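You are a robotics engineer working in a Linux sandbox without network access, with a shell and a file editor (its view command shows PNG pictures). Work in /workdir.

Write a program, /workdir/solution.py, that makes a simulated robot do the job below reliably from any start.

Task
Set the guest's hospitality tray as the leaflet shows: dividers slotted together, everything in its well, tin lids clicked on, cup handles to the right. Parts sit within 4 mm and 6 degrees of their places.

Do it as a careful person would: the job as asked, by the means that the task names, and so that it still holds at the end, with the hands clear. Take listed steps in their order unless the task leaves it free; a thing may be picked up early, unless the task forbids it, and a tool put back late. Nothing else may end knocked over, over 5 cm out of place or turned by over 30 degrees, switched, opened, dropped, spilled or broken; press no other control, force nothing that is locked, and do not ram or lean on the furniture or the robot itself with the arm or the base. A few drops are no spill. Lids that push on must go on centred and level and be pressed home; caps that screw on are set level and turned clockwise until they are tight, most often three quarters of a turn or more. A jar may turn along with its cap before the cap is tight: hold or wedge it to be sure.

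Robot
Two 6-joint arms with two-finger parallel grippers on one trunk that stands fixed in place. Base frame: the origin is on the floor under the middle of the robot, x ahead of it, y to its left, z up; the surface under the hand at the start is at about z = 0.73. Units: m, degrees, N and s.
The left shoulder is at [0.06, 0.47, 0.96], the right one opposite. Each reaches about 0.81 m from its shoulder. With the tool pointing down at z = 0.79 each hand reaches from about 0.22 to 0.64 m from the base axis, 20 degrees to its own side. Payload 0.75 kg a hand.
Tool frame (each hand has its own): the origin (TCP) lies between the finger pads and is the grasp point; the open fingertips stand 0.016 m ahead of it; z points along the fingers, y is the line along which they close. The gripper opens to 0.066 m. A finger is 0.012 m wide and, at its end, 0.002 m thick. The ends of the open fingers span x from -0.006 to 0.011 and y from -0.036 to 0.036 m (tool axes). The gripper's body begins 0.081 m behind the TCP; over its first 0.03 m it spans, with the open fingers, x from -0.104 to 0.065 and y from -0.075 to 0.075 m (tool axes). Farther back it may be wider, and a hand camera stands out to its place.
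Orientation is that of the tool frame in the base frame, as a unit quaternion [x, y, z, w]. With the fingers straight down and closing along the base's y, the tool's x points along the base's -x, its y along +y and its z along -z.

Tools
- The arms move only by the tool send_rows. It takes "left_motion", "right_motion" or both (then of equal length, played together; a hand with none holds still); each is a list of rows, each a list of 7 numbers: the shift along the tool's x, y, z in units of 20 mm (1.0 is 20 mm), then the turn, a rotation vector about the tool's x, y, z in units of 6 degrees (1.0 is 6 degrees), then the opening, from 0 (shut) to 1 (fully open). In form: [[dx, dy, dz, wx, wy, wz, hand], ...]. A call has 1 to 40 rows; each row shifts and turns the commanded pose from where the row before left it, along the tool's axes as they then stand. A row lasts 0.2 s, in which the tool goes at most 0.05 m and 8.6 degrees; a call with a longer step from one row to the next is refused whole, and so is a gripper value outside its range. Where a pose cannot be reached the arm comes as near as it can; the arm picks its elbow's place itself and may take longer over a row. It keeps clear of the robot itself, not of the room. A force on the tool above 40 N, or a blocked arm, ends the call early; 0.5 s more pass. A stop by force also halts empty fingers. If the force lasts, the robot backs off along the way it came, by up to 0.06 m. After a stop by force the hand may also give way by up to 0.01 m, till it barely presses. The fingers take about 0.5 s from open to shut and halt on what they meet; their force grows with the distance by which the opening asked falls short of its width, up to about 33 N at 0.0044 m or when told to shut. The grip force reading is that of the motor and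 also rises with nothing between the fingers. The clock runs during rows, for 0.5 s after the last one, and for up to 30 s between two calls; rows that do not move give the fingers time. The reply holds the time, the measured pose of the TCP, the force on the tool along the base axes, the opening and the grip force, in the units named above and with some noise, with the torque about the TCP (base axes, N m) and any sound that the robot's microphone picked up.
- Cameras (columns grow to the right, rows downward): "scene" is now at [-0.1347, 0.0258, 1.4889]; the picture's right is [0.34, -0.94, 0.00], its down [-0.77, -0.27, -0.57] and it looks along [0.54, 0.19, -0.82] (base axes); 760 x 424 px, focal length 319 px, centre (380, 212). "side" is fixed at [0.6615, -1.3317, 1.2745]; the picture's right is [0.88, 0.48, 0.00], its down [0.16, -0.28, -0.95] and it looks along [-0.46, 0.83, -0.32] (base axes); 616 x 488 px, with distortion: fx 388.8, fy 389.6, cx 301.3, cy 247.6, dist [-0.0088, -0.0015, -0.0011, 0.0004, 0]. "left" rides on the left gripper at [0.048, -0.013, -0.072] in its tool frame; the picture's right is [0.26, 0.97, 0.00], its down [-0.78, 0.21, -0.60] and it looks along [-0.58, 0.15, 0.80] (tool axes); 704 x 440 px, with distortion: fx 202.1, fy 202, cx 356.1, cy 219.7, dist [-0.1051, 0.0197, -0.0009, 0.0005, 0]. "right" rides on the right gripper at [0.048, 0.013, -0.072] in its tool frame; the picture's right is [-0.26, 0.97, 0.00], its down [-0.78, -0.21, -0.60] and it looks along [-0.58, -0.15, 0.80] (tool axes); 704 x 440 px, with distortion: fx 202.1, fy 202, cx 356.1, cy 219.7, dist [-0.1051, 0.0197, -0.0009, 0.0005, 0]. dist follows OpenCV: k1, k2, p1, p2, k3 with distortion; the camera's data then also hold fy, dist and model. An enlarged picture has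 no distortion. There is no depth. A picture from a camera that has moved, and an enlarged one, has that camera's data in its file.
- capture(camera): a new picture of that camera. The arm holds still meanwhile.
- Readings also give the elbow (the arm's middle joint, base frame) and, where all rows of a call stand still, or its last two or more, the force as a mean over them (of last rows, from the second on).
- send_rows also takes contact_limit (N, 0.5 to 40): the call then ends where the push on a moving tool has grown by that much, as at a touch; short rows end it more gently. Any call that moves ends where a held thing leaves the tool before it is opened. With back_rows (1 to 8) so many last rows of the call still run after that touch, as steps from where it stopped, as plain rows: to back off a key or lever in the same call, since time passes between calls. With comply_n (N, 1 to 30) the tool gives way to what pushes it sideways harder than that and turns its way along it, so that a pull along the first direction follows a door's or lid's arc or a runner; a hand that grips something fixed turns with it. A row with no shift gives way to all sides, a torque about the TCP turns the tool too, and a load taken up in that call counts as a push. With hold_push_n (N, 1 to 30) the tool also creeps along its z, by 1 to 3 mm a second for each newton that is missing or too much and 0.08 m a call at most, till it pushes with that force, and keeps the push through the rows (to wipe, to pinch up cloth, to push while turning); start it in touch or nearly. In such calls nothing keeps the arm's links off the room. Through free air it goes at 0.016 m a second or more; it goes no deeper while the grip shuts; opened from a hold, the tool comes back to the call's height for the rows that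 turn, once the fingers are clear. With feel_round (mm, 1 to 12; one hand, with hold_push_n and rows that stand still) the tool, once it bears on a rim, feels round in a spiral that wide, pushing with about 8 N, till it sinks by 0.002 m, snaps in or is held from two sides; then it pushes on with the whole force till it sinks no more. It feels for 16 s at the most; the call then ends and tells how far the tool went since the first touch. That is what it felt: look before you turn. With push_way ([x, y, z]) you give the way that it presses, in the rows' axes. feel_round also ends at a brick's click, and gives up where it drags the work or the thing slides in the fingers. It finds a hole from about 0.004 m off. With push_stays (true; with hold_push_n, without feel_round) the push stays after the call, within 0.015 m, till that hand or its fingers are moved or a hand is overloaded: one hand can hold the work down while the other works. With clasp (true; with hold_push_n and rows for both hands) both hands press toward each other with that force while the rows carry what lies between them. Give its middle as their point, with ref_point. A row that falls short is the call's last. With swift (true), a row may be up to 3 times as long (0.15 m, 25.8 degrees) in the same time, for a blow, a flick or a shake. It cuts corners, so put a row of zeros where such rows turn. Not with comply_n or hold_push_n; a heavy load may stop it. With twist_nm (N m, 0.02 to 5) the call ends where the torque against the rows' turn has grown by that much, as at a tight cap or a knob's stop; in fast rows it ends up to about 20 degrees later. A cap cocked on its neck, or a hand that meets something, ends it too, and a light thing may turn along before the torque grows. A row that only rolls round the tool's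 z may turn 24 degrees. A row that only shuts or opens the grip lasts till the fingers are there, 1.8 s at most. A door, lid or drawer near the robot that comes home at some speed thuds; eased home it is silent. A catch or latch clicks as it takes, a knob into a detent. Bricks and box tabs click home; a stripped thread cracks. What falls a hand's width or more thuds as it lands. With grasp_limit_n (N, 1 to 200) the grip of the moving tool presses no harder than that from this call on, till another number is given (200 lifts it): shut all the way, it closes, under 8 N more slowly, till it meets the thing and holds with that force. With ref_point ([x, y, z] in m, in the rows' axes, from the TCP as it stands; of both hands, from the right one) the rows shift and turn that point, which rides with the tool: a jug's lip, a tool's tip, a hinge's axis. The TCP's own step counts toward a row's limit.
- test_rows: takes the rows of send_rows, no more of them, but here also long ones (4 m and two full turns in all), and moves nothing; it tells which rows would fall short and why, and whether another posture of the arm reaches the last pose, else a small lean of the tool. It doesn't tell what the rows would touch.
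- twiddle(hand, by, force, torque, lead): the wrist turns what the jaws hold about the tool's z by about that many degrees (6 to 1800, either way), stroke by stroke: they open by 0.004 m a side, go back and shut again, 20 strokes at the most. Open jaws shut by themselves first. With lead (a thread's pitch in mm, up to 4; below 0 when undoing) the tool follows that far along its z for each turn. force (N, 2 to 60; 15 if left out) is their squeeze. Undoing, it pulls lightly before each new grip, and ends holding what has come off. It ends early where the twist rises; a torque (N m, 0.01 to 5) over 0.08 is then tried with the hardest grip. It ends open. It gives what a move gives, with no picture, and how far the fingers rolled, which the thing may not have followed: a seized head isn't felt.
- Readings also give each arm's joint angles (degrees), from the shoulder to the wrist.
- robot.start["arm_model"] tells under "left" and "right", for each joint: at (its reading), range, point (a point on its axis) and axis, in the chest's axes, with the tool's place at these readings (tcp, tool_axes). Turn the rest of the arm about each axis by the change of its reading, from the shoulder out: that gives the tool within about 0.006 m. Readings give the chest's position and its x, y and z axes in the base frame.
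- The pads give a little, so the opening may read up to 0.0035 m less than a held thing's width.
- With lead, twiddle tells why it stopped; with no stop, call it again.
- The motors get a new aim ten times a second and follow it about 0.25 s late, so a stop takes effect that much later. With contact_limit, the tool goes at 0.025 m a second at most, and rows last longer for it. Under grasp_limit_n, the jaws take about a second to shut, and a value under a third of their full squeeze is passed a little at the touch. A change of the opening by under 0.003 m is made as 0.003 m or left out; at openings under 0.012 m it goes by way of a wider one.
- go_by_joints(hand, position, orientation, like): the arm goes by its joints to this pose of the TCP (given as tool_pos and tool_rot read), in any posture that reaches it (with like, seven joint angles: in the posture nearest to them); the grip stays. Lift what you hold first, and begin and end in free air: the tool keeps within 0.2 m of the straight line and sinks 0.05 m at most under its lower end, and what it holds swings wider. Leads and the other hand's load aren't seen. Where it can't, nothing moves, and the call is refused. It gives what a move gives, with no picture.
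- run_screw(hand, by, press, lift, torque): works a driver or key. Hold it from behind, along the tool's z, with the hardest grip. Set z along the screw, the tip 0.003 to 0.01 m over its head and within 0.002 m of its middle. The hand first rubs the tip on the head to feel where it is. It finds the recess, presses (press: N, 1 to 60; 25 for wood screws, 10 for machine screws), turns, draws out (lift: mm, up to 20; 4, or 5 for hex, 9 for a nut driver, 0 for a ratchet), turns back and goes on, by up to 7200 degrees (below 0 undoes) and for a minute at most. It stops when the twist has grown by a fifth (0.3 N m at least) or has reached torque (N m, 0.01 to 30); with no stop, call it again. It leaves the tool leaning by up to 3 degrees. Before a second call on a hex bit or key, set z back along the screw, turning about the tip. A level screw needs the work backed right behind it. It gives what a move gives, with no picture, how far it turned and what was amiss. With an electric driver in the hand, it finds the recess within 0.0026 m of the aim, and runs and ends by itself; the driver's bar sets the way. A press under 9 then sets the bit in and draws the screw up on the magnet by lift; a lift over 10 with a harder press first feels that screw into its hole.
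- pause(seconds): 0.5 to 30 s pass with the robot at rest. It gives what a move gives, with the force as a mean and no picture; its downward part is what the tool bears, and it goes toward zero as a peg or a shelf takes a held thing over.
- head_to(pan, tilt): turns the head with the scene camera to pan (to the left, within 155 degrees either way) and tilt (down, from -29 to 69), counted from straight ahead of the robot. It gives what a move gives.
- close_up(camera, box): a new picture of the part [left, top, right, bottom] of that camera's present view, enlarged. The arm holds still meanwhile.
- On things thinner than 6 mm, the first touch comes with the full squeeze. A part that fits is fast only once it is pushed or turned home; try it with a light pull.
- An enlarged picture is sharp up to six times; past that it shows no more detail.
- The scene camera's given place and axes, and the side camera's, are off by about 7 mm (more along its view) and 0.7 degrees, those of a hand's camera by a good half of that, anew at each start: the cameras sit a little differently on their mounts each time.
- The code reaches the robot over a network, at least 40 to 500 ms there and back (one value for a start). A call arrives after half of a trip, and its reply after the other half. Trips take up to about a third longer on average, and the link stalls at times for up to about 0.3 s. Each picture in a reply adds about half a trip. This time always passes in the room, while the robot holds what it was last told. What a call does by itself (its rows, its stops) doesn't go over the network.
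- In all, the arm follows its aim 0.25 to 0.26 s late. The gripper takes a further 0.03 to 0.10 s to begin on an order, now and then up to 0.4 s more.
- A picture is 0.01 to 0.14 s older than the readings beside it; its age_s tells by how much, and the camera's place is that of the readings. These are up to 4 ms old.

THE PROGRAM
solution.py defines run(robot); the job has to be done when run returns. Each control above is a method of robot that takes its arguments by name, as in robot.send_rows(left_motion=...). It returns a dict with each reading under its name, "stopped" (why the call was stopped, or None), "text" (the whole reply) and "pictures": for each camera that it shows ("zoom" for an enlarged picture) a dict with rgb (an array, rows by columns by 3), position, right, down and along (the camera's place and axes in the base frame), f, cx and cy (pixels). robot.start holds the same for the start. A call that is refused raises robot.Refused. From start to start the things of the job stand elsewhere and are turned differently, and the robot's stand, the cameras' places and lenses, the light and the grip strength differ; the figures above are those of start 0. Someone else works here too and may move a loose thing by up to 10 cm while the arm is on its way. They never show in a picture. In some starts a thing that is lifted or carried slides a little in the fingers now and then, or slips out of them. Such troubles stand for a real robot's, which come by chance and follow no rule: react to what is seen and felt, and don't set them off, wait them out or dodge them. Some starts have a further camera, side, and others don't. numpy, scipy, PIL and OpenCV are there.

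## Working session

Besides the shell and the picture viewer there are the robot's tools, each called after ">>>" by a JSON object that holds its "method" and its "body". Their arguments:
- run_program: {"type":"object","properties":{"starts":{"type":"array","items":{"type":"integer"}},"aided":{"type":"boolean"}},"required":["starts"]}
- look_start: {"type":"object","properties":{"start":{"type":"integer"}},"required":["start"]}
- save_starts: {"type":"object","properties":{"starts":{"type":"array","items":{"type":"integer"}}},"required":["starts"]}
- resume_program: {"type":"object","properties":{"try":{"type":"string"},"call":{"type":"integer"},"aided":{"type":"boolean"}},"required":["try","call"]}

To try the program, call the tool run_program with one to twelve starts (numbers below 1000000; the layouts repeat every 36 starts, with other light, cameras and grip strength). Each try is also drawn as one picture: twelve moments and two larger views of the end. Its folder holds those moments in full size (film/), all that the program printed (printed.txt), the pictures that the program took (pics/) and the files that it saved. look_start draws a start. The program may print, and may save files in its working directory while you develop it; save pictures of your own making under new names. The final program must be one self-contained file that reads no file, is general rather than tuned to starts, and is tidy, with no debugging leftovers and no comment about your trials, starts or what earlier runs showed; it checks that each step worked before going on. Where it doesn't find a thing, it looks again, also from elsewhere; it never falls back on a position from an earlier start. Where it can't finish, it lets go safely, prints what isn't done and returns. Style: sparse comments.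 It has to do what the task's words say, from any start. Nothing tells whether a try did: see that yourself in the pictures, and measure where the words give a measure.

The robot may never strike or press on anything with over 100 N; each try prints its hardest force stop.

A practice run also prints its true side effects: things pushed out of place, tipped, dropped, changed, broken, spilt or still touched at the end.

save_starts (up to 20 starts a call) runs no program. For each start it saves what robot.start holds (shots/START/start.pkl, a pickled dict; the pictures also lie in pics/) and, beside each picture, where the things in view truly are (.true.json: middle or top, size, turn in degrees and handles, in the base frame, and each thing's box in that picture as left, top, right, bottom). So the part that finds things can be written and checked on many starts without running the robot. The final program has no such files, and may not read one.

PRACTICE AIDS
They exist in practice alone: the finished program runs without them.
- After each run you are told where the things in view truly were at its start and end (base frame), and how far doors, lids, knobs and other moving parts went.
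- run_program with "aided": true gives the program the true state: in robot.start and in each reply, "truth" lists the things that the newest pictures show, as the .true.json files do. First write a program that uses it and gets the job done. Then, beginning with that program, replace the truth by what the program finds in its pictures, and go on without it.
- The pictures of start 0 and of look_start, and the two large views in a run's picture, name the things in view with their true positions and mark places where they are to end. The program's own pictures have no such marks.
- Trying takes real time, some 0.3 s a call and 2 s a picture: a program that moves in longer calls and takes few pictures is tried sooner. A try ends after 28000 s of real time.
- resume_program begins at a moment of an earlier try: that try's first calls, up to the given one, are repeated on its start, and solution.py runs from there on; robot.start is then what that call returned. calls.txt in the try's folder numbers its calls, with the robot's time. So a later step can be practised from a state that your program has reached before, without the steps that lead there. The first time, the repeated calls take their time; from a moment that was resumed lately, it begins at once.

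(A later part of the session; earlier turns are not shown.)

```bash
cd /workdir && cat src/30_shapes* src/35_kinds*
```

```text
# Shapes give the edges that an eye would see. Their measures are in mm, each in its own frame with z up from its foot.
FLOOR, FOAM, RIM, POSTS = 7.55, 14.0, 24.5, 26.0
INNER, OUTER = (172.5, 102.5), (180.0, 110.0)
BLOCK = ((87.1, -99.8, FOAM), (170.2, -3.65, 24.0))
CROSSING, GROOVE = (82.05, 14.3), 2.57
WELLS = {
    "mild capsule": [(107.1, -77.7, 13.54), (149.1, -77.7, 13.54)],
    "strong capsule": [(107.1, -23.7, 13.54), (149.1, -23.7, 13.54)],
    "milk": [(-46.0, -7.75, 13.65), (-46.0, -82.75, 13.65)],
    "green tin": [(-13.0, 59.25, 24.8)],
    "red tin": [(48.0, 59.25, 24.8)],
    "sugar bowl": [(128.0, 59.25, 25.0)],
    "saucer": [(-116.0, -44.75, 29.0), (24.0, -44.75, 29.0)],
    "bottle": [(-140.0, 59.25, 27.78), (-76.0, 59.25, 27.78)],
}


def ring(r, z, step, x=0.0, y=0.0):
    """Points of a level circle, their tangents and their outward directions."""
    a = np.linspace(0, 2 * np.pi, max(12, int(2 * np.pi * r / step)), endpoint=False)
    out = np.stack([np.cos(a), np.sin(a), 0 * a], -1)
    return out * r + (x, y, z), np.cross(UP, out), out


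def line(a, b, step):
    a, b = np.array(a, float), np.array(b, float)
    n = max(1, int(norm(b - a) / step))
    return a + (b - a) * ((np.arange(n) + 0.5) / n)[:, None], np.tile(unit(b - a), (n, 1))


def joined(parts):
    return np.vstack([p[0] for p in parts]), np.vstack([p[1] for p in parts])


def towards(P, eye, z):
    """Where the sight lines from P to the eye pass height z."""
    return P + (eye - P) * (z - P[:, 2:]) / np.maximum(eye[2] - P[:, 2:], 1e-3)


def behind_box(P, eye, lo, hi):
    d = eye - P
    d = np.where(np.abs(d) < 1e-9, 1e-9, d)
    a, b = (np.array(lo) - P) / d, (np.array(hi) - P) / d
    enter, leave = np.minimum(a, b).max(1), np.maximum(a, b).min(1)
    return (enter < leave) & (leave > 0) & (enter < 1)


def corners(lo, hi):
    return np.array([(x, y, z) for x in (lo[0], hi[0]) for y in (lo[1], hi[1]) for z in (lo[2], hi[2])], float)


class Shape:
    level = -1.0

    def outline(self, eye, step):
        P, t = self.edges(eye / MM, step / MM)
        P = P * MM
        return P[P[:, 2] > self.level], t[P[:, 2] > self.level]

    def sunk_to(self, level):
        """The same shape without the edges that a well hides."""
        shape = copy.copy(self)
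        shape.level = level + 0.7 * MM if level > 0.7 * MM else -1.0
        return shape


class TrayShape(Shape):
    """x runs to the guest's right and y away from the guest."""

    size, height = 360 * MM, POSTS * MM
    skin = np.array([(x, y, z) for x in np.linspace(-180, 180, 19) for y in np.linspace(-110, 110, 12) for z in (0, POSTS)]) * MM
    hulls = []

    def edges(self, eye, step):
        (ix, iy), (gx, gy), ((x0, y0, _), (x1, y1, top)) = INNER, CROSSING, BLOCK
        parts, rim = [], []
        for kind, wells in WELLS.items():
            mouth, bottom = (top, FOAM) if "capsule" in kind else (FOAM, FLOOR)
            for x, y, r in wells:
                P, t, _ = ring(r, bottom, step, x, y)
                ok = np.linalg.norm(towards(P, eye, mouth)[:, :2] - (x, y), axis=1) < r - 0.3
                (parts if mouth == FOAM else rim).extend([ring(r, mouth, step, x, y), (P[ok], t[ok])])
        for s in (-1, 1):
            parts += [line((a, gy + s * GROOVE, FOAM), (b, gy + s * GROOVE, FOAM), step) for a, b in ((8 - ix, gx - 4), (gx + 4, ix - 8))]
            parts += [line((gx + s * GROOVE, a, FOAM), (gx + s * GROOVE, b, FOAM), step) for a, b in ((-iy, gy - 4), (gy + 4, iy))]
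            parts += [line((-ix, s * iy, FOAM), (gx, s * iy, FOAM), step), line((s * ix, gy + 12, FOAM), (s * ix, iy, FOAM), step)]
        parts.append(line((-ix, -iy, FOAM), (-ix, gy - 12, FOAM), step))
        P, t = joined(parts)
        ok = ~behind_box(P, eye, (x0 - 1, y0 - 1, FOAM), (x1 + 1, y1 + 1, top))
        block = [(x0, y0, top), (x1, y0, top), (x1, y1, top), (x0, y1, top)]
        P, t = joined([(P[ok], t[ok])] + rim + [line(block[i - 1], block[i], step) for i in range(4)])
        ok = (np.abs(towards(P, eye, RIM)[:, :2]) < np.array(INNER) - 0.5).all(1)
        parts = [(P[ok], t[ok])]
        ox, oy, oz = OUTER[0] - 0.4, OUTER[1] - 0.5, RIM + 0.45
        for s in (-1, 1):
            parts += [line((-ix, s * iy, RIM), (ix, s * iy, RIM), step), line((s * ix, -iy, RIM), (s * ix, iy, RIM), step)]
            if s * eye[1] < oy:
                parts.append(line((-ox, s * oy, oz), (ox, s * oy, oz), step))
            if s * eye[0] < ox:
                parts.append(line((s * ox, -oy, oz), (s * ox, oy, oz), step))
        return joined(parts)


class Turned(Shape):
    """A round thing: its outer profile, the circles and flanks that show as edges, circles seen through a mouth, and a ridged lip."""

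    def __init__(self, profile, circles, flanks=(), sunk=(), lip=None):
        self.profile = np.array(profile, float)
        self.circles = [(*c, 0, 0)[:4] for c in circles]
        self.flanks, self.sunk, self.lip = flanks, sunk, lip
        self.crown = [(lip[0] + side * lip[2], lip[1]) for side in (-1, 1)] if lip else [c[:2] for c in circles if c[1] == circles[-1][1] and c[0] > 9]
        self.radius, self.height = self.profile.max(0) * MM
        self.size = max(2 * self.radius, self.height)
        self.levels = np.unique(np.r_[np.linspace(0, self.profile[-1, 1], 14), self.profile[:, 1]])
        self.skin = np.vstack([ring(r, z, min(r * 0.4, 10))[0] for r, z in self.profile]) * MM
        self.hulls = [self.skin]
        wide = self.levels[self.width(self.levels) > 0.62 * self.radius / MM].max()
        self.tiers = [(0, self.radius, wide * MM), (0, self.width(self.levels[self.levels > wide]).max(initial=0) * MM, self.height)]

    def width(self, z):
        return np.interp(z, self.profile[:, 1], self.profile[:, 0])

    def hides(self, P, eye):
        rise = eye[2] - P[:, 2:]
        s = (self.levels - P[:, 2:]) / np.where(np.abs(rise) < 1e-3, 1e-3, rise)
        Q = P[:, None, :2] + s[..., None] * (eye[:2] - P[:, None, :2])
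        return ((s > 1e-6) & (s < 1) & (np.linalg.norm(Q, axis=-1) < self.width(self.levels) - 0.25)).any(1)

    def edges(self, eye, step):
        parts = []
        for r, z, round_r, round_z in self.circles:
            P, t, out = ring(r, z, step)
            facing = ((eye - P) * out).sum(1)
            # Seen from near by, a rounded edge is sharp only where it is the outline.
            ok = ~self.hides(P, eye) & ((facing * round_z <= 0) | (step > 1.4 * round_r))
            a = np.arctan2(np.abs(facing), abs(eye[2] - z))[:, None]
            parts.append(((P + out * round_r * (np.cos(a) - 1) + UP * round_z * (np.sin(a) - 1))[ok], t[ok]))
        far, way = np.hypot(*eye[:2]), np.arctan2(eye[1], eye[0])
        for z0, z1 in self.flanks:
            n = max(2, int((z1 - z0) / step / 1.3))
            z = z0 + (z1 - z0) * (np.arange(n) + 0.5) / n
            r, slope = self.width(z), (self.width(z + 0.3) - self.width(z - 0.3)) / 0.6
            c = (r + slope * (eye[2] - z)) / max(far, 1e-3)
            z, r, slope, c = (v[np.abs(c) < 0.95] for v in (z, r, slope, c))
            for side in (-1, 1):
                a = way + side * np.arccos(c)
                P = np.stack([r * np.cos(a), r * np.sin(a), z], -1)
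                ok = ~self.hides(P, eye)
                parts.append((P[ok], unit(np.cross(np.stack([np.cos(a), np.sin(a), -slope], -1), eye - P))[ok]))
        for r, z, mouth, top in self.sunk:
            P, t, _ = ring(r, z, step)
            ok = (np.linalg.norm(towards(P, eye, top)[:, :2], axis=1) < mouth - 0.3) & (eye[2] > top)
            parts.append((P[ok], t[ok]))
        if self.lip:
            r, z, half, crest = self.lip
            P, t, out = ring(r, z, step)
            facing = ((eye - P) * out).sum(1)
            for side in (-1, 1):
                behind_crest = -side * facing * crest > (eye[2] - z) * half
                ok = (eye[2] > z + 2) | (facing > 0)
                parts.append(((P + np.where(behind_crest[:, None], UP * crest, out * side * half))[ok], t[ok]))
        return joined(parts)


class Cup(Turned):
    """A round thing with a handle, a bent rod on the side of x."""

    HANDLE = np.array([(28.6, 0, 45.65), (39.1, 0, 45.4), (43.3, 0, 42.1), (43.3, 0, 26.5), (38.5, 0, 24.3), (26.5, 0, 20.35)])
    ROD = 3.13

    def __init__(self, *arguments):
        super().__init__(*arguments)
        rod = np.vstack([self.HANDLE + self.ROD * d for d in np.vstack([np.eye(3), -np.eye(3)])]) * MM
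        self.hulls, self.skin = [self.skin, rod], np.vstack([self.skin, rod])
        self.tiers += [(x * MM, 6 * MM, 51 * MM) for x in (33, 39, 45)]

    def handle(self, eye, step):
        P, t = joined([line(a, b, step / 1.5) for a, b in zip(self.HANDLE, self.HANDLE[1:])])
        side = unit(np.cross(t, eye - P)) * self.ROD
        E, t = np.vstack([P + side, P - side]), np.vstack([t, t])
        sight = unit(eye - E)
        apart = np.linalg.norm(np.cross(P[None] - E[:, None], sight[:, None]), axis=-1).min(1)
        ok = ~self.hides(E, eye) & (apart > 0.85 * self.ROD)
        return E[ok], t[ok]

    def edges(self, eye, step):
        return joined([super().edges(eye, step), self.handle(eye, step)])


class Divider(Shape):
    """A board along x with a slot from its upper or lower edge; it may stand in a holder (length, width, height)."""

    def __init__(self, length, slot, slot_up, holder=None):
        self.size, self.radius, self.height = length * MM, length / 2 * MM, 34 * MM
        self.slot, self.slot_up = slot, slot_up
        half, a, b = length / 2, slot - GROOVE, slot + GROOVE
        notch = [(b, 34), (b, 17), (a, 17), (a, 34)] if slot_up else [(b, 0), (b, 17), (a, 17), (a, 0)]
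        face = [(half, 0), (half, 34), *notch, (-half, 34), (-half, 0)] if slot_up else [(half, 34), (half, 0), *notch, (-half, 0), (-half, 34)]
        self.lines = [((p[0], y, p[1]), (q[0], y, q[1])) for y in (-2, 2) for p, q in zip(face, face[1:] + face[:1])]
        self.lines += [((x, -2, z), (x, 2, z)) for x, z in face]
        bridge = (0, 17) if slot_up else (17, 34)
        self.boxes = [((-half, -2, 0), (a, 2, 34)), ((b, -2, 0), (half, 2, 34)), ((-half, -2, bridge[0]), (half, 2, bridge[1]))]
        self.hulls = [corners((-half, -2, 0), (half, 2, 34)) * MM]
        self.skin = np.array([(x, y, z) for x in np.linspace(-half, half, 24) for y in (-2, 2) for z in (0, 34)]) * MM
        if holder:
            x, y, z = holder[0] / 2, holder[1] / 2, holder[2]
            self.boxes.append(((-x, -y, -4), (x, y, z)))

    def notch(self):
        """The same board with only its slot's edges."""
        part = copy.copy(self)
        part.lines, part.size = [(a, b) for a, b in self.lines if max(abs(a[0] - self.slot), abs(b[0] - self.slot)) < 4], 20 * MM
        return part

    def edges(self, eye, step):
        # Edges across the length are few, so they are sampled more closely.
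        P, t = joined([line(a, b, step if a[0] != b[0] else step / 3) for a, b in self.lines])
        ok = ~np.any([behind_box(P, eye, np.add(lo, 0.02), np.subtract(hi, 0.02)) for lo, hi in self.boxes], 0)
        return P[ok], t[ok]


class Sheet(Shape):
    """The leaflet: it rises along z from the middle of its lower edge, and x points behind it."""

    size, height, half, lean = 420 * MM, 297 * MM, 210 * MM, 27 * DEG
    skin = corners((0, -half, 0), (0, half, height))

    def edges(self, eye, step):
        y, z = self.half / MM, self.height / MM
        return joined([line((0, -y, 0), (0, y, 0), step), line((0, -y, 0), (0, -y, z), step), line((0, y, 0), (0, y, z), step)])


class Fingers(Shape):
    """The fingers in the tool's frame."""

    size = 30 * MM
    BULK = [(7.8, 0, 16.7), (-1.7, 0, 16.3), (-13, 3, -15), (7.8, 2.4, 16.7), (12.9, 12.8, -8), (-24, 5, -55), (9, 30, -27),
            (19, 32, -40), (21, 33, -49), (15, 34, -56), (-17, 6, -60)]
    BASE = corners((-17, 6, -90), (21, 36, -50))

    def __init__(self, opening):
        self.half = opening / 2 / MM
        self.hulls = [(np.array(part) + (0, self.half, 0)) * (1, s, 1) * MM for part in (self.BULK, self.BASE) for s in (-1, 1)]

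    def edges(self, eye, step):
        a, b, c, d, e = np.array([(7.79, 0.26, 16.73), (-1.71, 0.08, 16.32), (-12.99, 3.21, -15), (12.88, 12.79, -8), (7.79, 2.39, 16.73)]) + (0, self.half, 0)
        return joined([line((p + (q - p) * 0.1) * (1, s, 1), (p + (q - p) * 0.92) * (1, s, 1), norm(q - p) / n)
                       for s in (-1, 1) for p, q, n in ((a, b, 12), (b, c, 24), (e, d, 24))])


class Kind:
    """A sort of part: its shape, a ring (radius, height) that shows its colour, and its grip (height, width, force)."""

    def __init__(self, name, shape, ring=None, colour=None, grip=None, loose=1.0):
        self.name, self.shape, self.ring, self.colour, self.loose = name, shape, ring, colour, loose * MM
        self.round = type(shape) is Turned
        if grip:
            self.grip_height, self.grip_width, self.grip_force = grip[0] * MM, grip[1] * MM, grip[2]


def portion(foot, waist, top, height):
    rings, flange = [(r, height) for r in (top, 11.27, 9.97, 4.47)], height - 1.7
    return Turned([(foot, 0), (waist, flange - 0.01), (16.02, flange), (16.02, height)], [(foot, 0.8), (16.02, flange), *rings], [(2, flange - 2)])


CAPSULE, MILK = portion(11.45, 12.88, 16.02, 28.75), portion(12.4, 14.18, 15.5, 26.6)
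TIN = Turned([(24.07, 0), (24.07, 49.7), (22.53, 50.05), (22.53, 59.75)],
             [(24.07, 1), (24.07, 49.7), (22.53, 50.07), (22.53, 59.75, 2.2, 2.2), (21.38, 59.751)], [(2, 48), (52, 57)])
LID = Turned([(24.03, 0), (24.03, 14.87)], [(24.03, 0), (24.03, 14.87, 1.76, 1.76)], [(1, 13)])
BOWL = Turned([(24.12, 0), (24.22, 8.22), (28.12, 23.71), (28.0, 45.7)], [(24.12, 1.03)], [(2, 7), (11, 21), (26, 43)],
              [(21.03, 4.7, 24.98, 45.7)], (26.54, 45.76, 1.57, 1.14))
BOWL_LID = Turned([(23, 0), (23, 6.3), (28.07, 6.31), (28.07, 9.26), (6.7, 13.3), (7.5, 27.6)],
                  [(7.5, 27.6, 2.7, 2.7), (28.07, 6.32), (28.07, 9.26, 1.2, 1.2)], [(15, 25)])
SAUCER = Turned([(28, 0), (28, 7), (53.3, 18), (53.3, 19.7)], [(53.3, 18), (53.3, 19.7)], [], [(22.35, 11.7, 53.3, 19.7), (20.9, 7.7, 22.35, 11.7)])
CUP_LINES = ([(18.7, 0), (20.55, 5), (24.86, 11), (26.8, 20), (29, 35), (29.44, 56)], [(18.7, 0)], [(6, 54)],
             [(16.73, 5.7, 26.32, 56)], (27.88, 56, 1.56, 1.14))
CUP = Cup(*CUP_LINES)
BODIES = {CUP: Turned(*CUP_LINES)}
BOTTLE = Turned([(27.4, 0), (27.4, 95), (22.5, 115), (13, 130), (13, 139.39), (15.55, 139.4), (15.55, 156.3)],
                [(27.4, 0, 4.4, -4.4), (27.4, 36.2), (27.4, 44.9), (27.4, 78.2), (15.55, 139.4), (15.55, 156.3, 2.4, 2.4)], [(5, 128), (140, 153)])
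WHITE, BLUE, WOOD = (0.0, 0.02), (-0.42, -0.58), (0.25, 0.47)
KINDS = {kind.name: kind for kind in [
    Kind("tray", TrayShape()),
    Kind("long divider", Divider(342, CROSSING[0], True), grip=(27, 4, 40), loose=0.55),
    Kind("short divider", Divider(202, CROSSING[1], False), grip=(27, 4, 40), loose=0.55),
    Kind("mild capsule", CAPSULE, (13.6, 28.75), (0.45, 0.62), (25, 32, 14), 2.0),
    Kind("strong capsule", CAPSULE, (13.6, 28.75), (0.35, -0.5), (25, 32, 14), 2.0),
    Kind("milk", MILK, (13.3, 26.6), BLUE, (23, 32, 14), 1.3),
    Kind("green tin", TIN, (24.07, 45), (-0.45, -0.05), (42, 48, 25), 0.9),
    Kind("red tin", TIN, (24.07, 45), (0.6, 0.35), (42, 48, 25), 0.9),
    Kind("sugar bowl", BOWL, (26.4, 45.7), WHITE, (38, 56, 25), 1.1),
    Kind("green lid", LID, (15, 14.87), (-0.55, -0.05), (11.5, 48, 20), 0.8),
    Kind("red lid", LID, (15, 14.87), (0.72, 0.35), (11.5, 48, 20), 0.8),
    Kind("sugar lid", BOWL_LID, (22, 10.2), WHITE, (23, 15, 25), 1.8),
    Kind("saucer", SAUCER, (42, 19.7), WHITE, (18, 3.3, 30), 1.0),
    Kind("cup", CUP, (28, 56), WHITE, (46, 59, 25), 2.0),
    Kind("bottle", BOTTLE, (9, 156.3), BLUE, (149, 31, 40), 0.7)]}
HOLDERS = {"long divider": (220, 35, 10), "short divider": (130, 35, 10)}


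class Thing:
    """A part as far as it is known; `seat` is its place on the tray once it is there."""

    def __init__(self, kind, T, cov, shape=None):
        self.kind, self.T, self.cov, self.shape = kind, T, cov, shape or kind.shape
        self.seat, self.hidden = None, 0.0

    @property
    def middle(self):
        return apply(self.T, (0, 0, self.shape.height / 2))
```

```bash
cd /workdir && cat src/40_arm*
```

```text
class Trouble(Exception):
    """A step did not work; the state of the job has to be looked at again."""


def turn_z(a):
    c, s, o = np.cos(a), np.sin(a), np.zeros_like(a)
    return np.moveaxis(np.array([[c, -s, o], [s, c, o], [o, o, o + 1]]), (0, 1), (-2, -1))


def turn_y(a):
    c, s, o = np.cos(a), np.sin(a), np.zeros_like(a)
    return np.moveaxis(np.array([[c, o, s], [o, o + 1, o], [-s, o, c]]), (0, 1), (-2, -1))


def hand_down(yaw, lean=0.0):
    """The tool pointing down, leaning by so much towards the side away from its camera, which is the side of yaw."""
    return rot((0, 0, yaw)) @ rot((0, np.pi - lean, 0))


class Chain:
    """Kinematics in plain angles: waist, shoulder from upright, elbow from straight, and the wrist's roll, pitch, roll."""

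    USED = [0, 1, 3, 4, 5, 6]

    def __init__(self, model, chest):
        at, limits = (np.radians(model[k])[self.USED] for k in ("at", "range"))
        points, axes = np.array(model["point"])[self.USED] + chest, unit(np.array(model["axis"])[self.USED])
        T = pose(np.add(model["tcp"], chest), square(np.array(model["tool_axes"]).T))

        def off_axis(p, i):
            return norm(np.cross(p - points[i], axes[i]))

        self.base = np.r_[points[0, :2], points[1, 2]]
        self.upper, self.hand = off_axis(self.base, 2), off_axis(T[:3, 3], 4)
        self.fore = off_axis(T[:3, 3] - self.hand * T[:3, 2], 2)
        self.reach, self.roll = self.upper + self.fore, 0.0
        q = self.solve(T)
        self.sign = np.sign((self.forward(q)[1][3:].T * axes).sum(1))
        self.zero = at - self.sign * q
        self.low, self.high = np.sort((limits - self.zero[:, None]) * self.sign[:, None]).T
        self.roll = (self.low[5] + self.high[5]) / 2

    def forward(self, q):
        """The tool's pose and its Jacobian."""
        R, p, origins, axes = np.eye(3), self.base, [], []
        for a, k, length in zip(q, (2, 1, 1, 2, 1, 2), (0, self.upper, self.fore, 0, self.hand, 0)):
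            origins.append(p)
            axes.append(R[:, k])
            R = R @ rot(np.eye(3)[k] * a)
            p = p + R[:, 2] * length
        return pose(p, R), np.vstack([np.cross(axes, p - np.array(origins)).T, np.array(axes).T])

    def links(self, q):
        """The elbow's and the wrist's places and the tool's pose, for one set of angles or many."""
        R = turn_z(q[..., 0]) @ turn_y(q[..., 1])
        elbow = self.base + R[..., 2] * self.upper
        R = R @ turn_y(q[..., 2])
        wrist = elbow + R[..., 2] * self.fore
        T = np.zeros(q.shape[:-1] + (4, 4))
        T[..., :3, :3] = R @ turn_z(q[..., 3]) @ turn_y(q[..., 4]) @ turn_z(q[..., 5])
        T[..., :3, 3], T[..., 3, 3] = wrist + T[..., :3, 2] * self.hand, 1
        return elbow, wrist, T

    def solve(self, T):
        """Joint angles for one pose or many; the elbow comes out straight where the pose is too far."""
        w = T[..., :3, 3] - self.hand * T[..., :3, 2] - self.base
        far = np.linalg.norm(w, axis=-1)
        waist = np.arctan2(w[..., 1], w[..., 0])
        elbow = np.arccos(np.clip((far ** 2 - self.upper ** 2 - self.fore ** 2) / (2 * self.upper * self.fore), -1, 1))
        shoulder = np.arccos(w[..., 2] / far) - np.arctan2(self.fore * np.sin(elbow), self.upper + self.fore * np.cos(elbow))
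        R = np.swapaxes(turn_z(waist) @ turn_y(shoulder + elbow), -1, -2) @ T[..., :3, :3]
        roll = self.roll + wrap(np.arctan2(R[..., 2, 1], -R[..., 2, 0]) - self.roll)
        return np.stack([waist, shoulder, elbow, np.arctan2(R[..., 1, 2], R[..., 0, 2]), np.arccos(np.clip(R[..., 2, 2], -1, 1)), roll], -1)

    def room(self, q):
        """How far, in radians, the angles keep from their limits, a straight or folded elbow and a straight wrist."""
        to_limits = np.minimum(q - self.low, self.high - q).min(-1) - 1.5 * DEG
        return np.minimum.reduce([to_limits, q[..., 2] - 14 * DEG, 136 * DEG - q[..., 2], q[..., 4] - 14 * DEG, 100 * DEG - np.abs(q[..., 3])])

    def levers(self, q):
        """Gravity's lever about each joint."""
        fore = self.fore * np.sin(q[..., 1] + q[..., 2])
        hand = self.hand / 2 * np.sin(q[..., 1] + q[..., 2] + q[..., 4])
        return np.stack([0 * fore, self.upper * np.sin(q[..., 1]) + fore + hand, fore + hand, 0 * fore, hand, 0 * fore], -1)


class Play:
    """How far a joint's aim has to lead it before friction lets it turn; it is learnt as the arm moves.

    Each joint has a dead band with a middle and a half width. Both have a fixed part, a part that grows with
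    gravity's lever, and a part that holds only nearby."""

    GUESS = np.array([[0, 0, 0.19, 0], [-1.4, -3, 1.2, 1.6], [-0.37, -1, 0.5, 0.8], [0, 0, 0.17, 0], [-0.05, 0, 0.28, 0], [0, 0, 0.22, 0]]) * DEG
    DOUBT = np.array([[0.05, 0, 0.1, 0], [0.4, 1.5, 0.4, 1], [0.3, 1.5, 0.2, 1], [0.05, 0, 0.1, 0], [0.1, 1, 0.1, 0.5], [0.05, 0, 0.1, 0]]) * DEG
    NEARBY = np.array([[0.02, 0.02], [0.1, 0.08], [0.08, 0.07], [0.03, 0.03], [0.04, 0.04], [0.02, 0.02]]) * DEG
    NOISE = np.array([0.05, 0.1, 0.18, 0.1, 0.17, 0.15]) * DEG

    def __init__(self, chain):
        self.chain, self.x = chain, np.c_[self.GUESS, np.zeros((6, 2))]
        self.P = np.array([np.diag(row ** 2) for row in np.c_[self.DOUBT, self.NEARBY]])

    def terms(self, q, way):
        lever, way = self.chain.levers(q) - (0, 0.5, 0.3, 0, 0, 0), way * np.ones(6)
        return np.stack([np.ones(6), lever, way, way * lever, np.ones(6), way], -1)

    def lead(self, q, way):
        return q + (self.terms(q, way) * self.x).sum(1)

    def fade(self, keep):
        self.x[:, 4:] *= keep
        self.P[:, 4:] *= keep
        self.P[:, :, 4:] *= keep
        self.P[:, [4, 5], [4, 5]] += (1 - keep ** 2) * self.NEARBY ** 2

    def learn(self, start, q, aim, way):
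        """Takes in where the joints came to rest after they were sent these ways."""
        miss = aim - self.lead(q, way)
        stuck = (q - start) * way < 0.02 * DEG
        for j in np.flatnonzero((way != 0) & ~(stuck & (miss * way < 0))):
            H = self.terms(q, way)[j]
            S = H @ self.P[j] @ H + self.NOISE[j] ** 2
            K = self.P[j] @ H / S
            self.x[j] += K * np.clip(miss[j], -3 * np.sqrt(S), 3 * np.sqrt(S))
            self.P[j] -= np.outer(K, K) * S


class Arm:
    """One arm. It learns from its camera where its hand truly is, and makes up for the friction of its joints."""

    # Unknowns: joint offsets, sag, the world's shift, the hand's shift on the wrist, and an error that holds only nearby.
    OFFSET, SAG, WORLD, WRIST, NEARBY = (slice(6 * i, 6 * i + 6) for i in range(5))
    NEARBY_COV = spread(0.35, 0.1)
    STIFFNESS = np.array([90.0, 200.0, 200.0, 25.0, 70.0, 8.0])
    SCATTER = np.array([0.07, 0.1, 0.15, 0.1, 0.09, 0.09]) * DEG

    def __init__(self, link, name):
        self.link, self.name = link, name
        start = link.robot.start
        self.chain = Chain(start["arm_model"][name], np.array(start["chest position"]))
        self.x = np.zeros(30)
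        self.P = block_diag(np.diag((np.array([1.2, 0.7, 0.7, 2.8, 2.0, 2.8]) * DEG) ** 2), np.eye(6) * (1.5 * DEG) ** 2,
                            spread(7, np.array([0.15, 0.15, 0.8])), spread(0.4, 0.4), self.NEARBY_COV)
        self.q = self.angles(start)
        self.play, self.aim, self.opening = Play(self.chain), None, 1.0
        self.held, self.hold, self.hold_cov = None, None, None
        self.mount, self.lens = None, None

    @property
    def width(self):
        return self.link.state[self.name + "_gripper_width"]

    @property
    def force(self):
        return np.array(self.link.state[self.name + "_wrist_force"])

    @property
    def pose(self):
        return self.truly(self.q)

    def angles(self, state):
        q = (np.radians(state[self.name + "_joint angles"])[Chain.USED] - self.chain.zero) * self.chain.sign
        read = pose(state[self.name + "_tool_pos"], Rotation.from_quat(state[self.name + "_tool_rot"]).as_matrix())
        T, J = self.chain.forward(q)
        w = np.array([20000, 20000, 20000, 1700, 1700, 1700])
        return q + np.linalg.lstsq(np.vstack([J * w[:, None], 2000 * np.eye(6)]), np.r_[gap(read, T) * w, np.zeros(6)], rcond=None)[0]

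    def moved_to(self, q):
        far = norm((q - self.q) * (0.5, 0.5, 0.4, 0.2, 0.2, 0.05))
        keep = np.exp(-far / 0.08)
        self.play.fade(np.exp(-far / 0.1))
        self.x[self.NEARBY] *= keep
        self.P[self.NEARBY] *= keep
        self.P[:, self.NEARBY] *= keep
        self.P[self.NEARBY, self.NEARBY] += (1 - keep ** 2) * self.NEARBY_COV
        self.q = q

    def frames(self):
        world = pose(MIDDLE) @ nudge(np.eye(4), self.x[self.WORLD]) @ pose(-MIDDLE)
        return world, nudge(np.eye(4), self.x[self.WRIST])

    def truly(self, q):
        world, wrist = self.frames()
        T = world @ self.chain.links(q + self.x[self.OFFSET] + self.x[self.SAG] * self.chain.levers(q))[2] @ wrist
        T[..., :3, 3] += self.x[self.NEARBY][:3]
        T[..., :3, :3] = rot(self.x[self.NEARBY][3:]) @ T[..., :3, :3]
        return T

    def joints(self, T):
        """The readings at which the hand is truly at T (one pose or many)."""
        world, wrist = self.frames()
        T = np.array(T, float)
        T[..., :3, 3] -= self.x[self.NEARBY][:3]
        T[..., :3, :3] = rot(-self.x[self.NEARBY][3:]) @ T[..., :3, :3]
        q = self.chain.solve(inv(world) @ T @ inv(wrist)) - self.x[self.OFFSET]
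        return q - self.x[self.SAG] * self.chain.levers(q - self.x[self.SAG] * self.chain.levers(q))

    def room(self, q):
        return np.minimum(self.chain.room(q), q[..., 2] + self.x[2] - 14 * DEG)

    def within_reach(self, T):
        """Joint angles for poses, each drawn towards the shoulder as far as it must be."""
        inward = unit((self.chain.base - T[:, :3, 3] + self.chain.hand * T[:, :3, 2]) * (1, 1, 0))
        tries = np.repeat(T[:, None], 60, 1)
        tries[..., :3, 3] += inward[:, None] * (np.arange(60) * 2 * MM)[:, None]
        q = self.joints(tries)
        return q[np.arange(len(T)), np.minimum(self.room(q), -1e-9).argmax(1)]

    def sensitivity(self):
        """How the hand's pose changes with the unknowns."""
        T, J = self.chain.forward(self.q + self.x[self.OFFSET])
        return np.hstack([J, J * self.chain.levers(self.q), carry(T[:3, 3] - MIDDLE), block_diag(T[:3, :3], T[:3, :3]), np.eye(6)])

    def learn(self, H, S, fit, seen):
        """Takes in that a thing, expected with covariance S, was seen shifted by `seen`."""
        K = self.P @ H.T @ np.linalg.inv(S)
        self.x = self.x + K @ seen
        self.P = self.P - K @ (S - fit.cov) @ K.T

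    @contextlib.contextmanager
    def strained(self):
        """While the arm bears on something it bends, and what its camera shows then holds only for that moment."""
        x, P = self.x.copy(), self.P.copy()
        self.P[self.NEARBY, self.NEARBY] += spread(np.array([1, 1, 2]), 0.3)
        try:
            yield
        finally:
            self.x, self.P = x, P

    def move(self, name, **arguments):
        reply = self.link.call(name, **arguments)
        if reply["stopped"]:
            self.aim = None
            raise Trouble(f"the {self.name} arm was stopped: {reply['stopped']}")

    def rows(self, aims, **options):
        """Moves the commanded pose through these joint angles, one row each where the step allows it."""
        rows, at = [], self.chain.forward(self.q if self.aim is None else self.aim)[0]
        for q in aims:
            d = gap(self.chain.forward(q)[0], at)
            n = int(max(norm(d[:3]) / 0.045, norm(d[3:]) / (8 * DEG))) + 1
            for _ in range(n):
                rows.append([*(at[:3, :3].T @ d[:3] / n / 0.02), *(at[:3, :3].T @ d[3:] / n / (6 * DEG)), self.opening])
                at = nudge(at, d / n)
        for i in range(0, len(rows), 40):
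            self.move("send_rows", **{self.name + "_motion": np.array(rows[i:i + 40]).tolist()}, **options)
        self.aim = aims[-1]

    def go(self, aim):
        """Sets the joints' aims exactly; for short ways only."""
        aim = np.clip(aim, self.chain.low + 0.05 * DEG, self.chain.high - 0.05 * DEG)
        aim[2] = max(aim[2], 4 * DEG)
        T, like = self.chain.forward(aim)[0], np.insert(np.degrees(self.chain.zero + self.chain.sign * aim), 2, 0)
        try:
            self.move("go_by_joints", hand=self.name, position=T[:3, 3].tolist(), like=like.tolist(),
                      orientation=Rotation.from_matrix(T[:3, :3]).as_quat().tolist())
            self.aim = aim
        except self.link.robot.Refused:
            self.rows([aim])

    def relax(self):
        self.go(self.play.lead(self.q, 0))

    def step(self, q, free=True):
        """A short move to joint angles. The play is taken up first, so that the joints start together."""
        way = np.sign(q - self.q) * (np.abs(q - self.q) > 0.02 * DEG)
        ready, centre = self.play.lead(self.q, way), self.play.lead(self.q, 0)
        if self.aim is None or ((ready - self.aim) * way > np.array([0.5, 0.5, 0.5, 0.7, 0.7, 0.5]) * DEG).any():
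            self.go(ready - np.minimum(np.abs(ready - centre), 0.25 * DEG) * way)
        start = self.q
        self.go(self.play.lead(q, way))
        if free:
            self.play.learn(start, self.q, self.aim, way)

    def sweep(self, path):
        """Takes the joints through a path, one row for each of its points."""
        if self.aim is None:
            self.relax()
        ways = np.tanh(np.diff(np.vstack([self.q, path]), axis=0) / (0.04 * DEG))
        if len(path) > 1:
            self.rows([self.play.lead(q, way) for q, way in zip(path[:-1], ways)])
        self.step(path[-1])

    def straight(self, T, stride=0.012, free=True):
        start = self.pose
        d = gap(T, start)
        n = int(max(norm(d[:3]) / stride, norm(d[3:]) / (5 * DEG))) + 1
        for k in range(1, n + 1):
            self.step(self.within_reach(nudge(start, d * k / n)[None])[0], free)

    def correction(self, T, point, allowed):
        """The joints' step towards T. It uses only joints that do more good than their own scatter does harm.

        The miss is measured at `point`, a frame in the tool, against what is allowed there (mm and degrees)."""
        now = self.pose
        at = now @ point
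        W = block_diag(at[:3, :3].T, at[:3, :3].T) / (np.array(allowed) * np.repeat([MM, DEG], 3))[:, None]
        miss = W @ gap(T @ point, at)
        J = W @ carry(at[:3, 3] - now[:3, 3]) @ self.chain.forward(self.q + self.x[self.OFFSET])[1]
        harm = ((J * self.SCATTER) ** 2).sum(0)
        best, step = miss @ miss, np.zeros(6)
        for subset in range(1, 64):
            use = (subset >> np.arange(6) & 1).astype(bool)
            d = np.linalg.solve(J[:, use].T @ J[:, use] + np.eye(use.sum()) * 10, J[:, use].T @ miss)
            cost = norm(miss - J[:, use] @ d) ** 2 + 0.7 * harm[use].sum()
            if cost < best:
                best, step = cost, np.zeros(6)
                step[use] = d
        return step, norm(miss)

    def settle(self, T, point, allowed, tries=5):
        for _ in range(tries):
            step, miss = self.correction(T, point, allowed)
            if miss < 1.3 or not step.any():
                break
            self.step(self.q + step)

    def grip(self, width, force=None):
        """Sets the fingers while the arm rests."""
        self.opening = float(np.clip(width / SPAN, 0, 1))
        rows = [[0, 0, 0, 0, 0, 0, self.opening]] * (6 if force else 2)
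        self.link.call("send_rows", **{self.name + "_motion": rows}, **({"grasp_limit_n": force} if force else {}))

    def push(self, force):
        """Bears down with a force, by aiming each joint ahead as far as its spring needs."""
        twist = self.chain.forward(self.q)[1][2] * -force
        self.go(self.play.lead(self.q, np.tanh(twist / 0.3)) + twist / self.STIFFNESS)

    def picture(self):
        """A picture of the hand's camera, with the fingers marked as blind. The first ones show where the camera sits."""
        view = View(self.link.call("capture", camera=self.name)["pictures"][self.name])
        if self.mount is None:
            told = inv(self.chain.forward(self.q)[0]) @ view.told
            fit = locate(Fingers(self.width), np.eye(4), spread(np.array([3.5, 3.5, 5]), 0.35), [(view, told, None)], keep=5)
            if not fit.good(0.7):
                raise Trouble(f"the {self.name} camera does not show its fingers")
            self.mount, self.lens = inv(fit.T) @ told, view
        return self.blinded(view)

    def enlarged(self, points, margin=8):
        """A close-up of these points."""
        uv = self.lens.pixels(apply(inv(self.pose @ self.mount), points))
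        zoom = View(self.link.call("close_up", camera=self.name, box=self.lens.box(uv, margin))["pictures"]["zoom"])
        return self.blinded(zoom)

    def blinded(self, view):
        view.T = self.pose @ self.mount
        for hull in Fingers(self.width).hulls:
            view.cover(view.blind, apply(inv(self.mount), hull), view.f[0] / 50)
        return view


class Link:
    """The way to the robot; it keeps the newest readings."""

    def __init__(self, robot):
        self.robot, self.state, self.arms = robot, robot.start, []
        self.arms = [Arm(self, name) for name in ("left", "right")]

    def call(self, name, **arguments):
        reply = getattr(self.robot, name)(**arguments)
        if "left_tool_pos" in reply:
            self.state = reply
            for arm in self.arms:
                arm.moved_to(arm.angles(reply))
        return reply

    def panorama(self, points, f=1280):
        """Close-ups of the scene camera, joined into one sharp picture that shows these points."""
        whole = self.call("capture", camera="scene")["pictures"]["scene"]
        view = View(whole)
        size, k = np.array([view.w, view.h]), f / view.f[0]
        tile = np.rint(size / k).astype(int)
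        uv = view.project(points)
        count = np.ceil(np.ptp(uv, axis=0) / (tile - 2) - 0.1).clip(1, size // tile).astype(int)
        span = count * (tile - 2) + 2
        corner = np.clip((uv.min(0) + uv.max(0) - span) / 2, 0, size - span).astype(int)
        centre = (view.c + 0.5 - corner) * k
        rgb = np.zeros((int(span[1] * k), int(span[0] * k), 3), np.uint8)
        for at in np.ndindex(*count):
            low = corner + np.array(at) * (tile - 2)
            part = View(self.call("close_up", camera="scene", box=[*low.tolist(), *(low + tile).tolist()])["pictures"]["zoom"])
            M = np.c_[np.diag(f / part.f), centre - 0.5 - part.c * f / part.f]
            shown = cv2.warpAffine(np.ones((part.h, part.w), np.uint8), M, rgb.shape[1::-1], flags=cv2.INTER_NEAREST) > 0
            rgb[shown] = cv2.warpAffine(part.rgb, M, rgb.shape[1::-1], flags=cv2.INTER_CUBIC, borderMode=cv2.BORDER_REPLICATE)[shown]
        return View(dict(whole, rgb=rgb, f=f, fy=f, cx=centre[0], cy=centre[1], dist=None))
```

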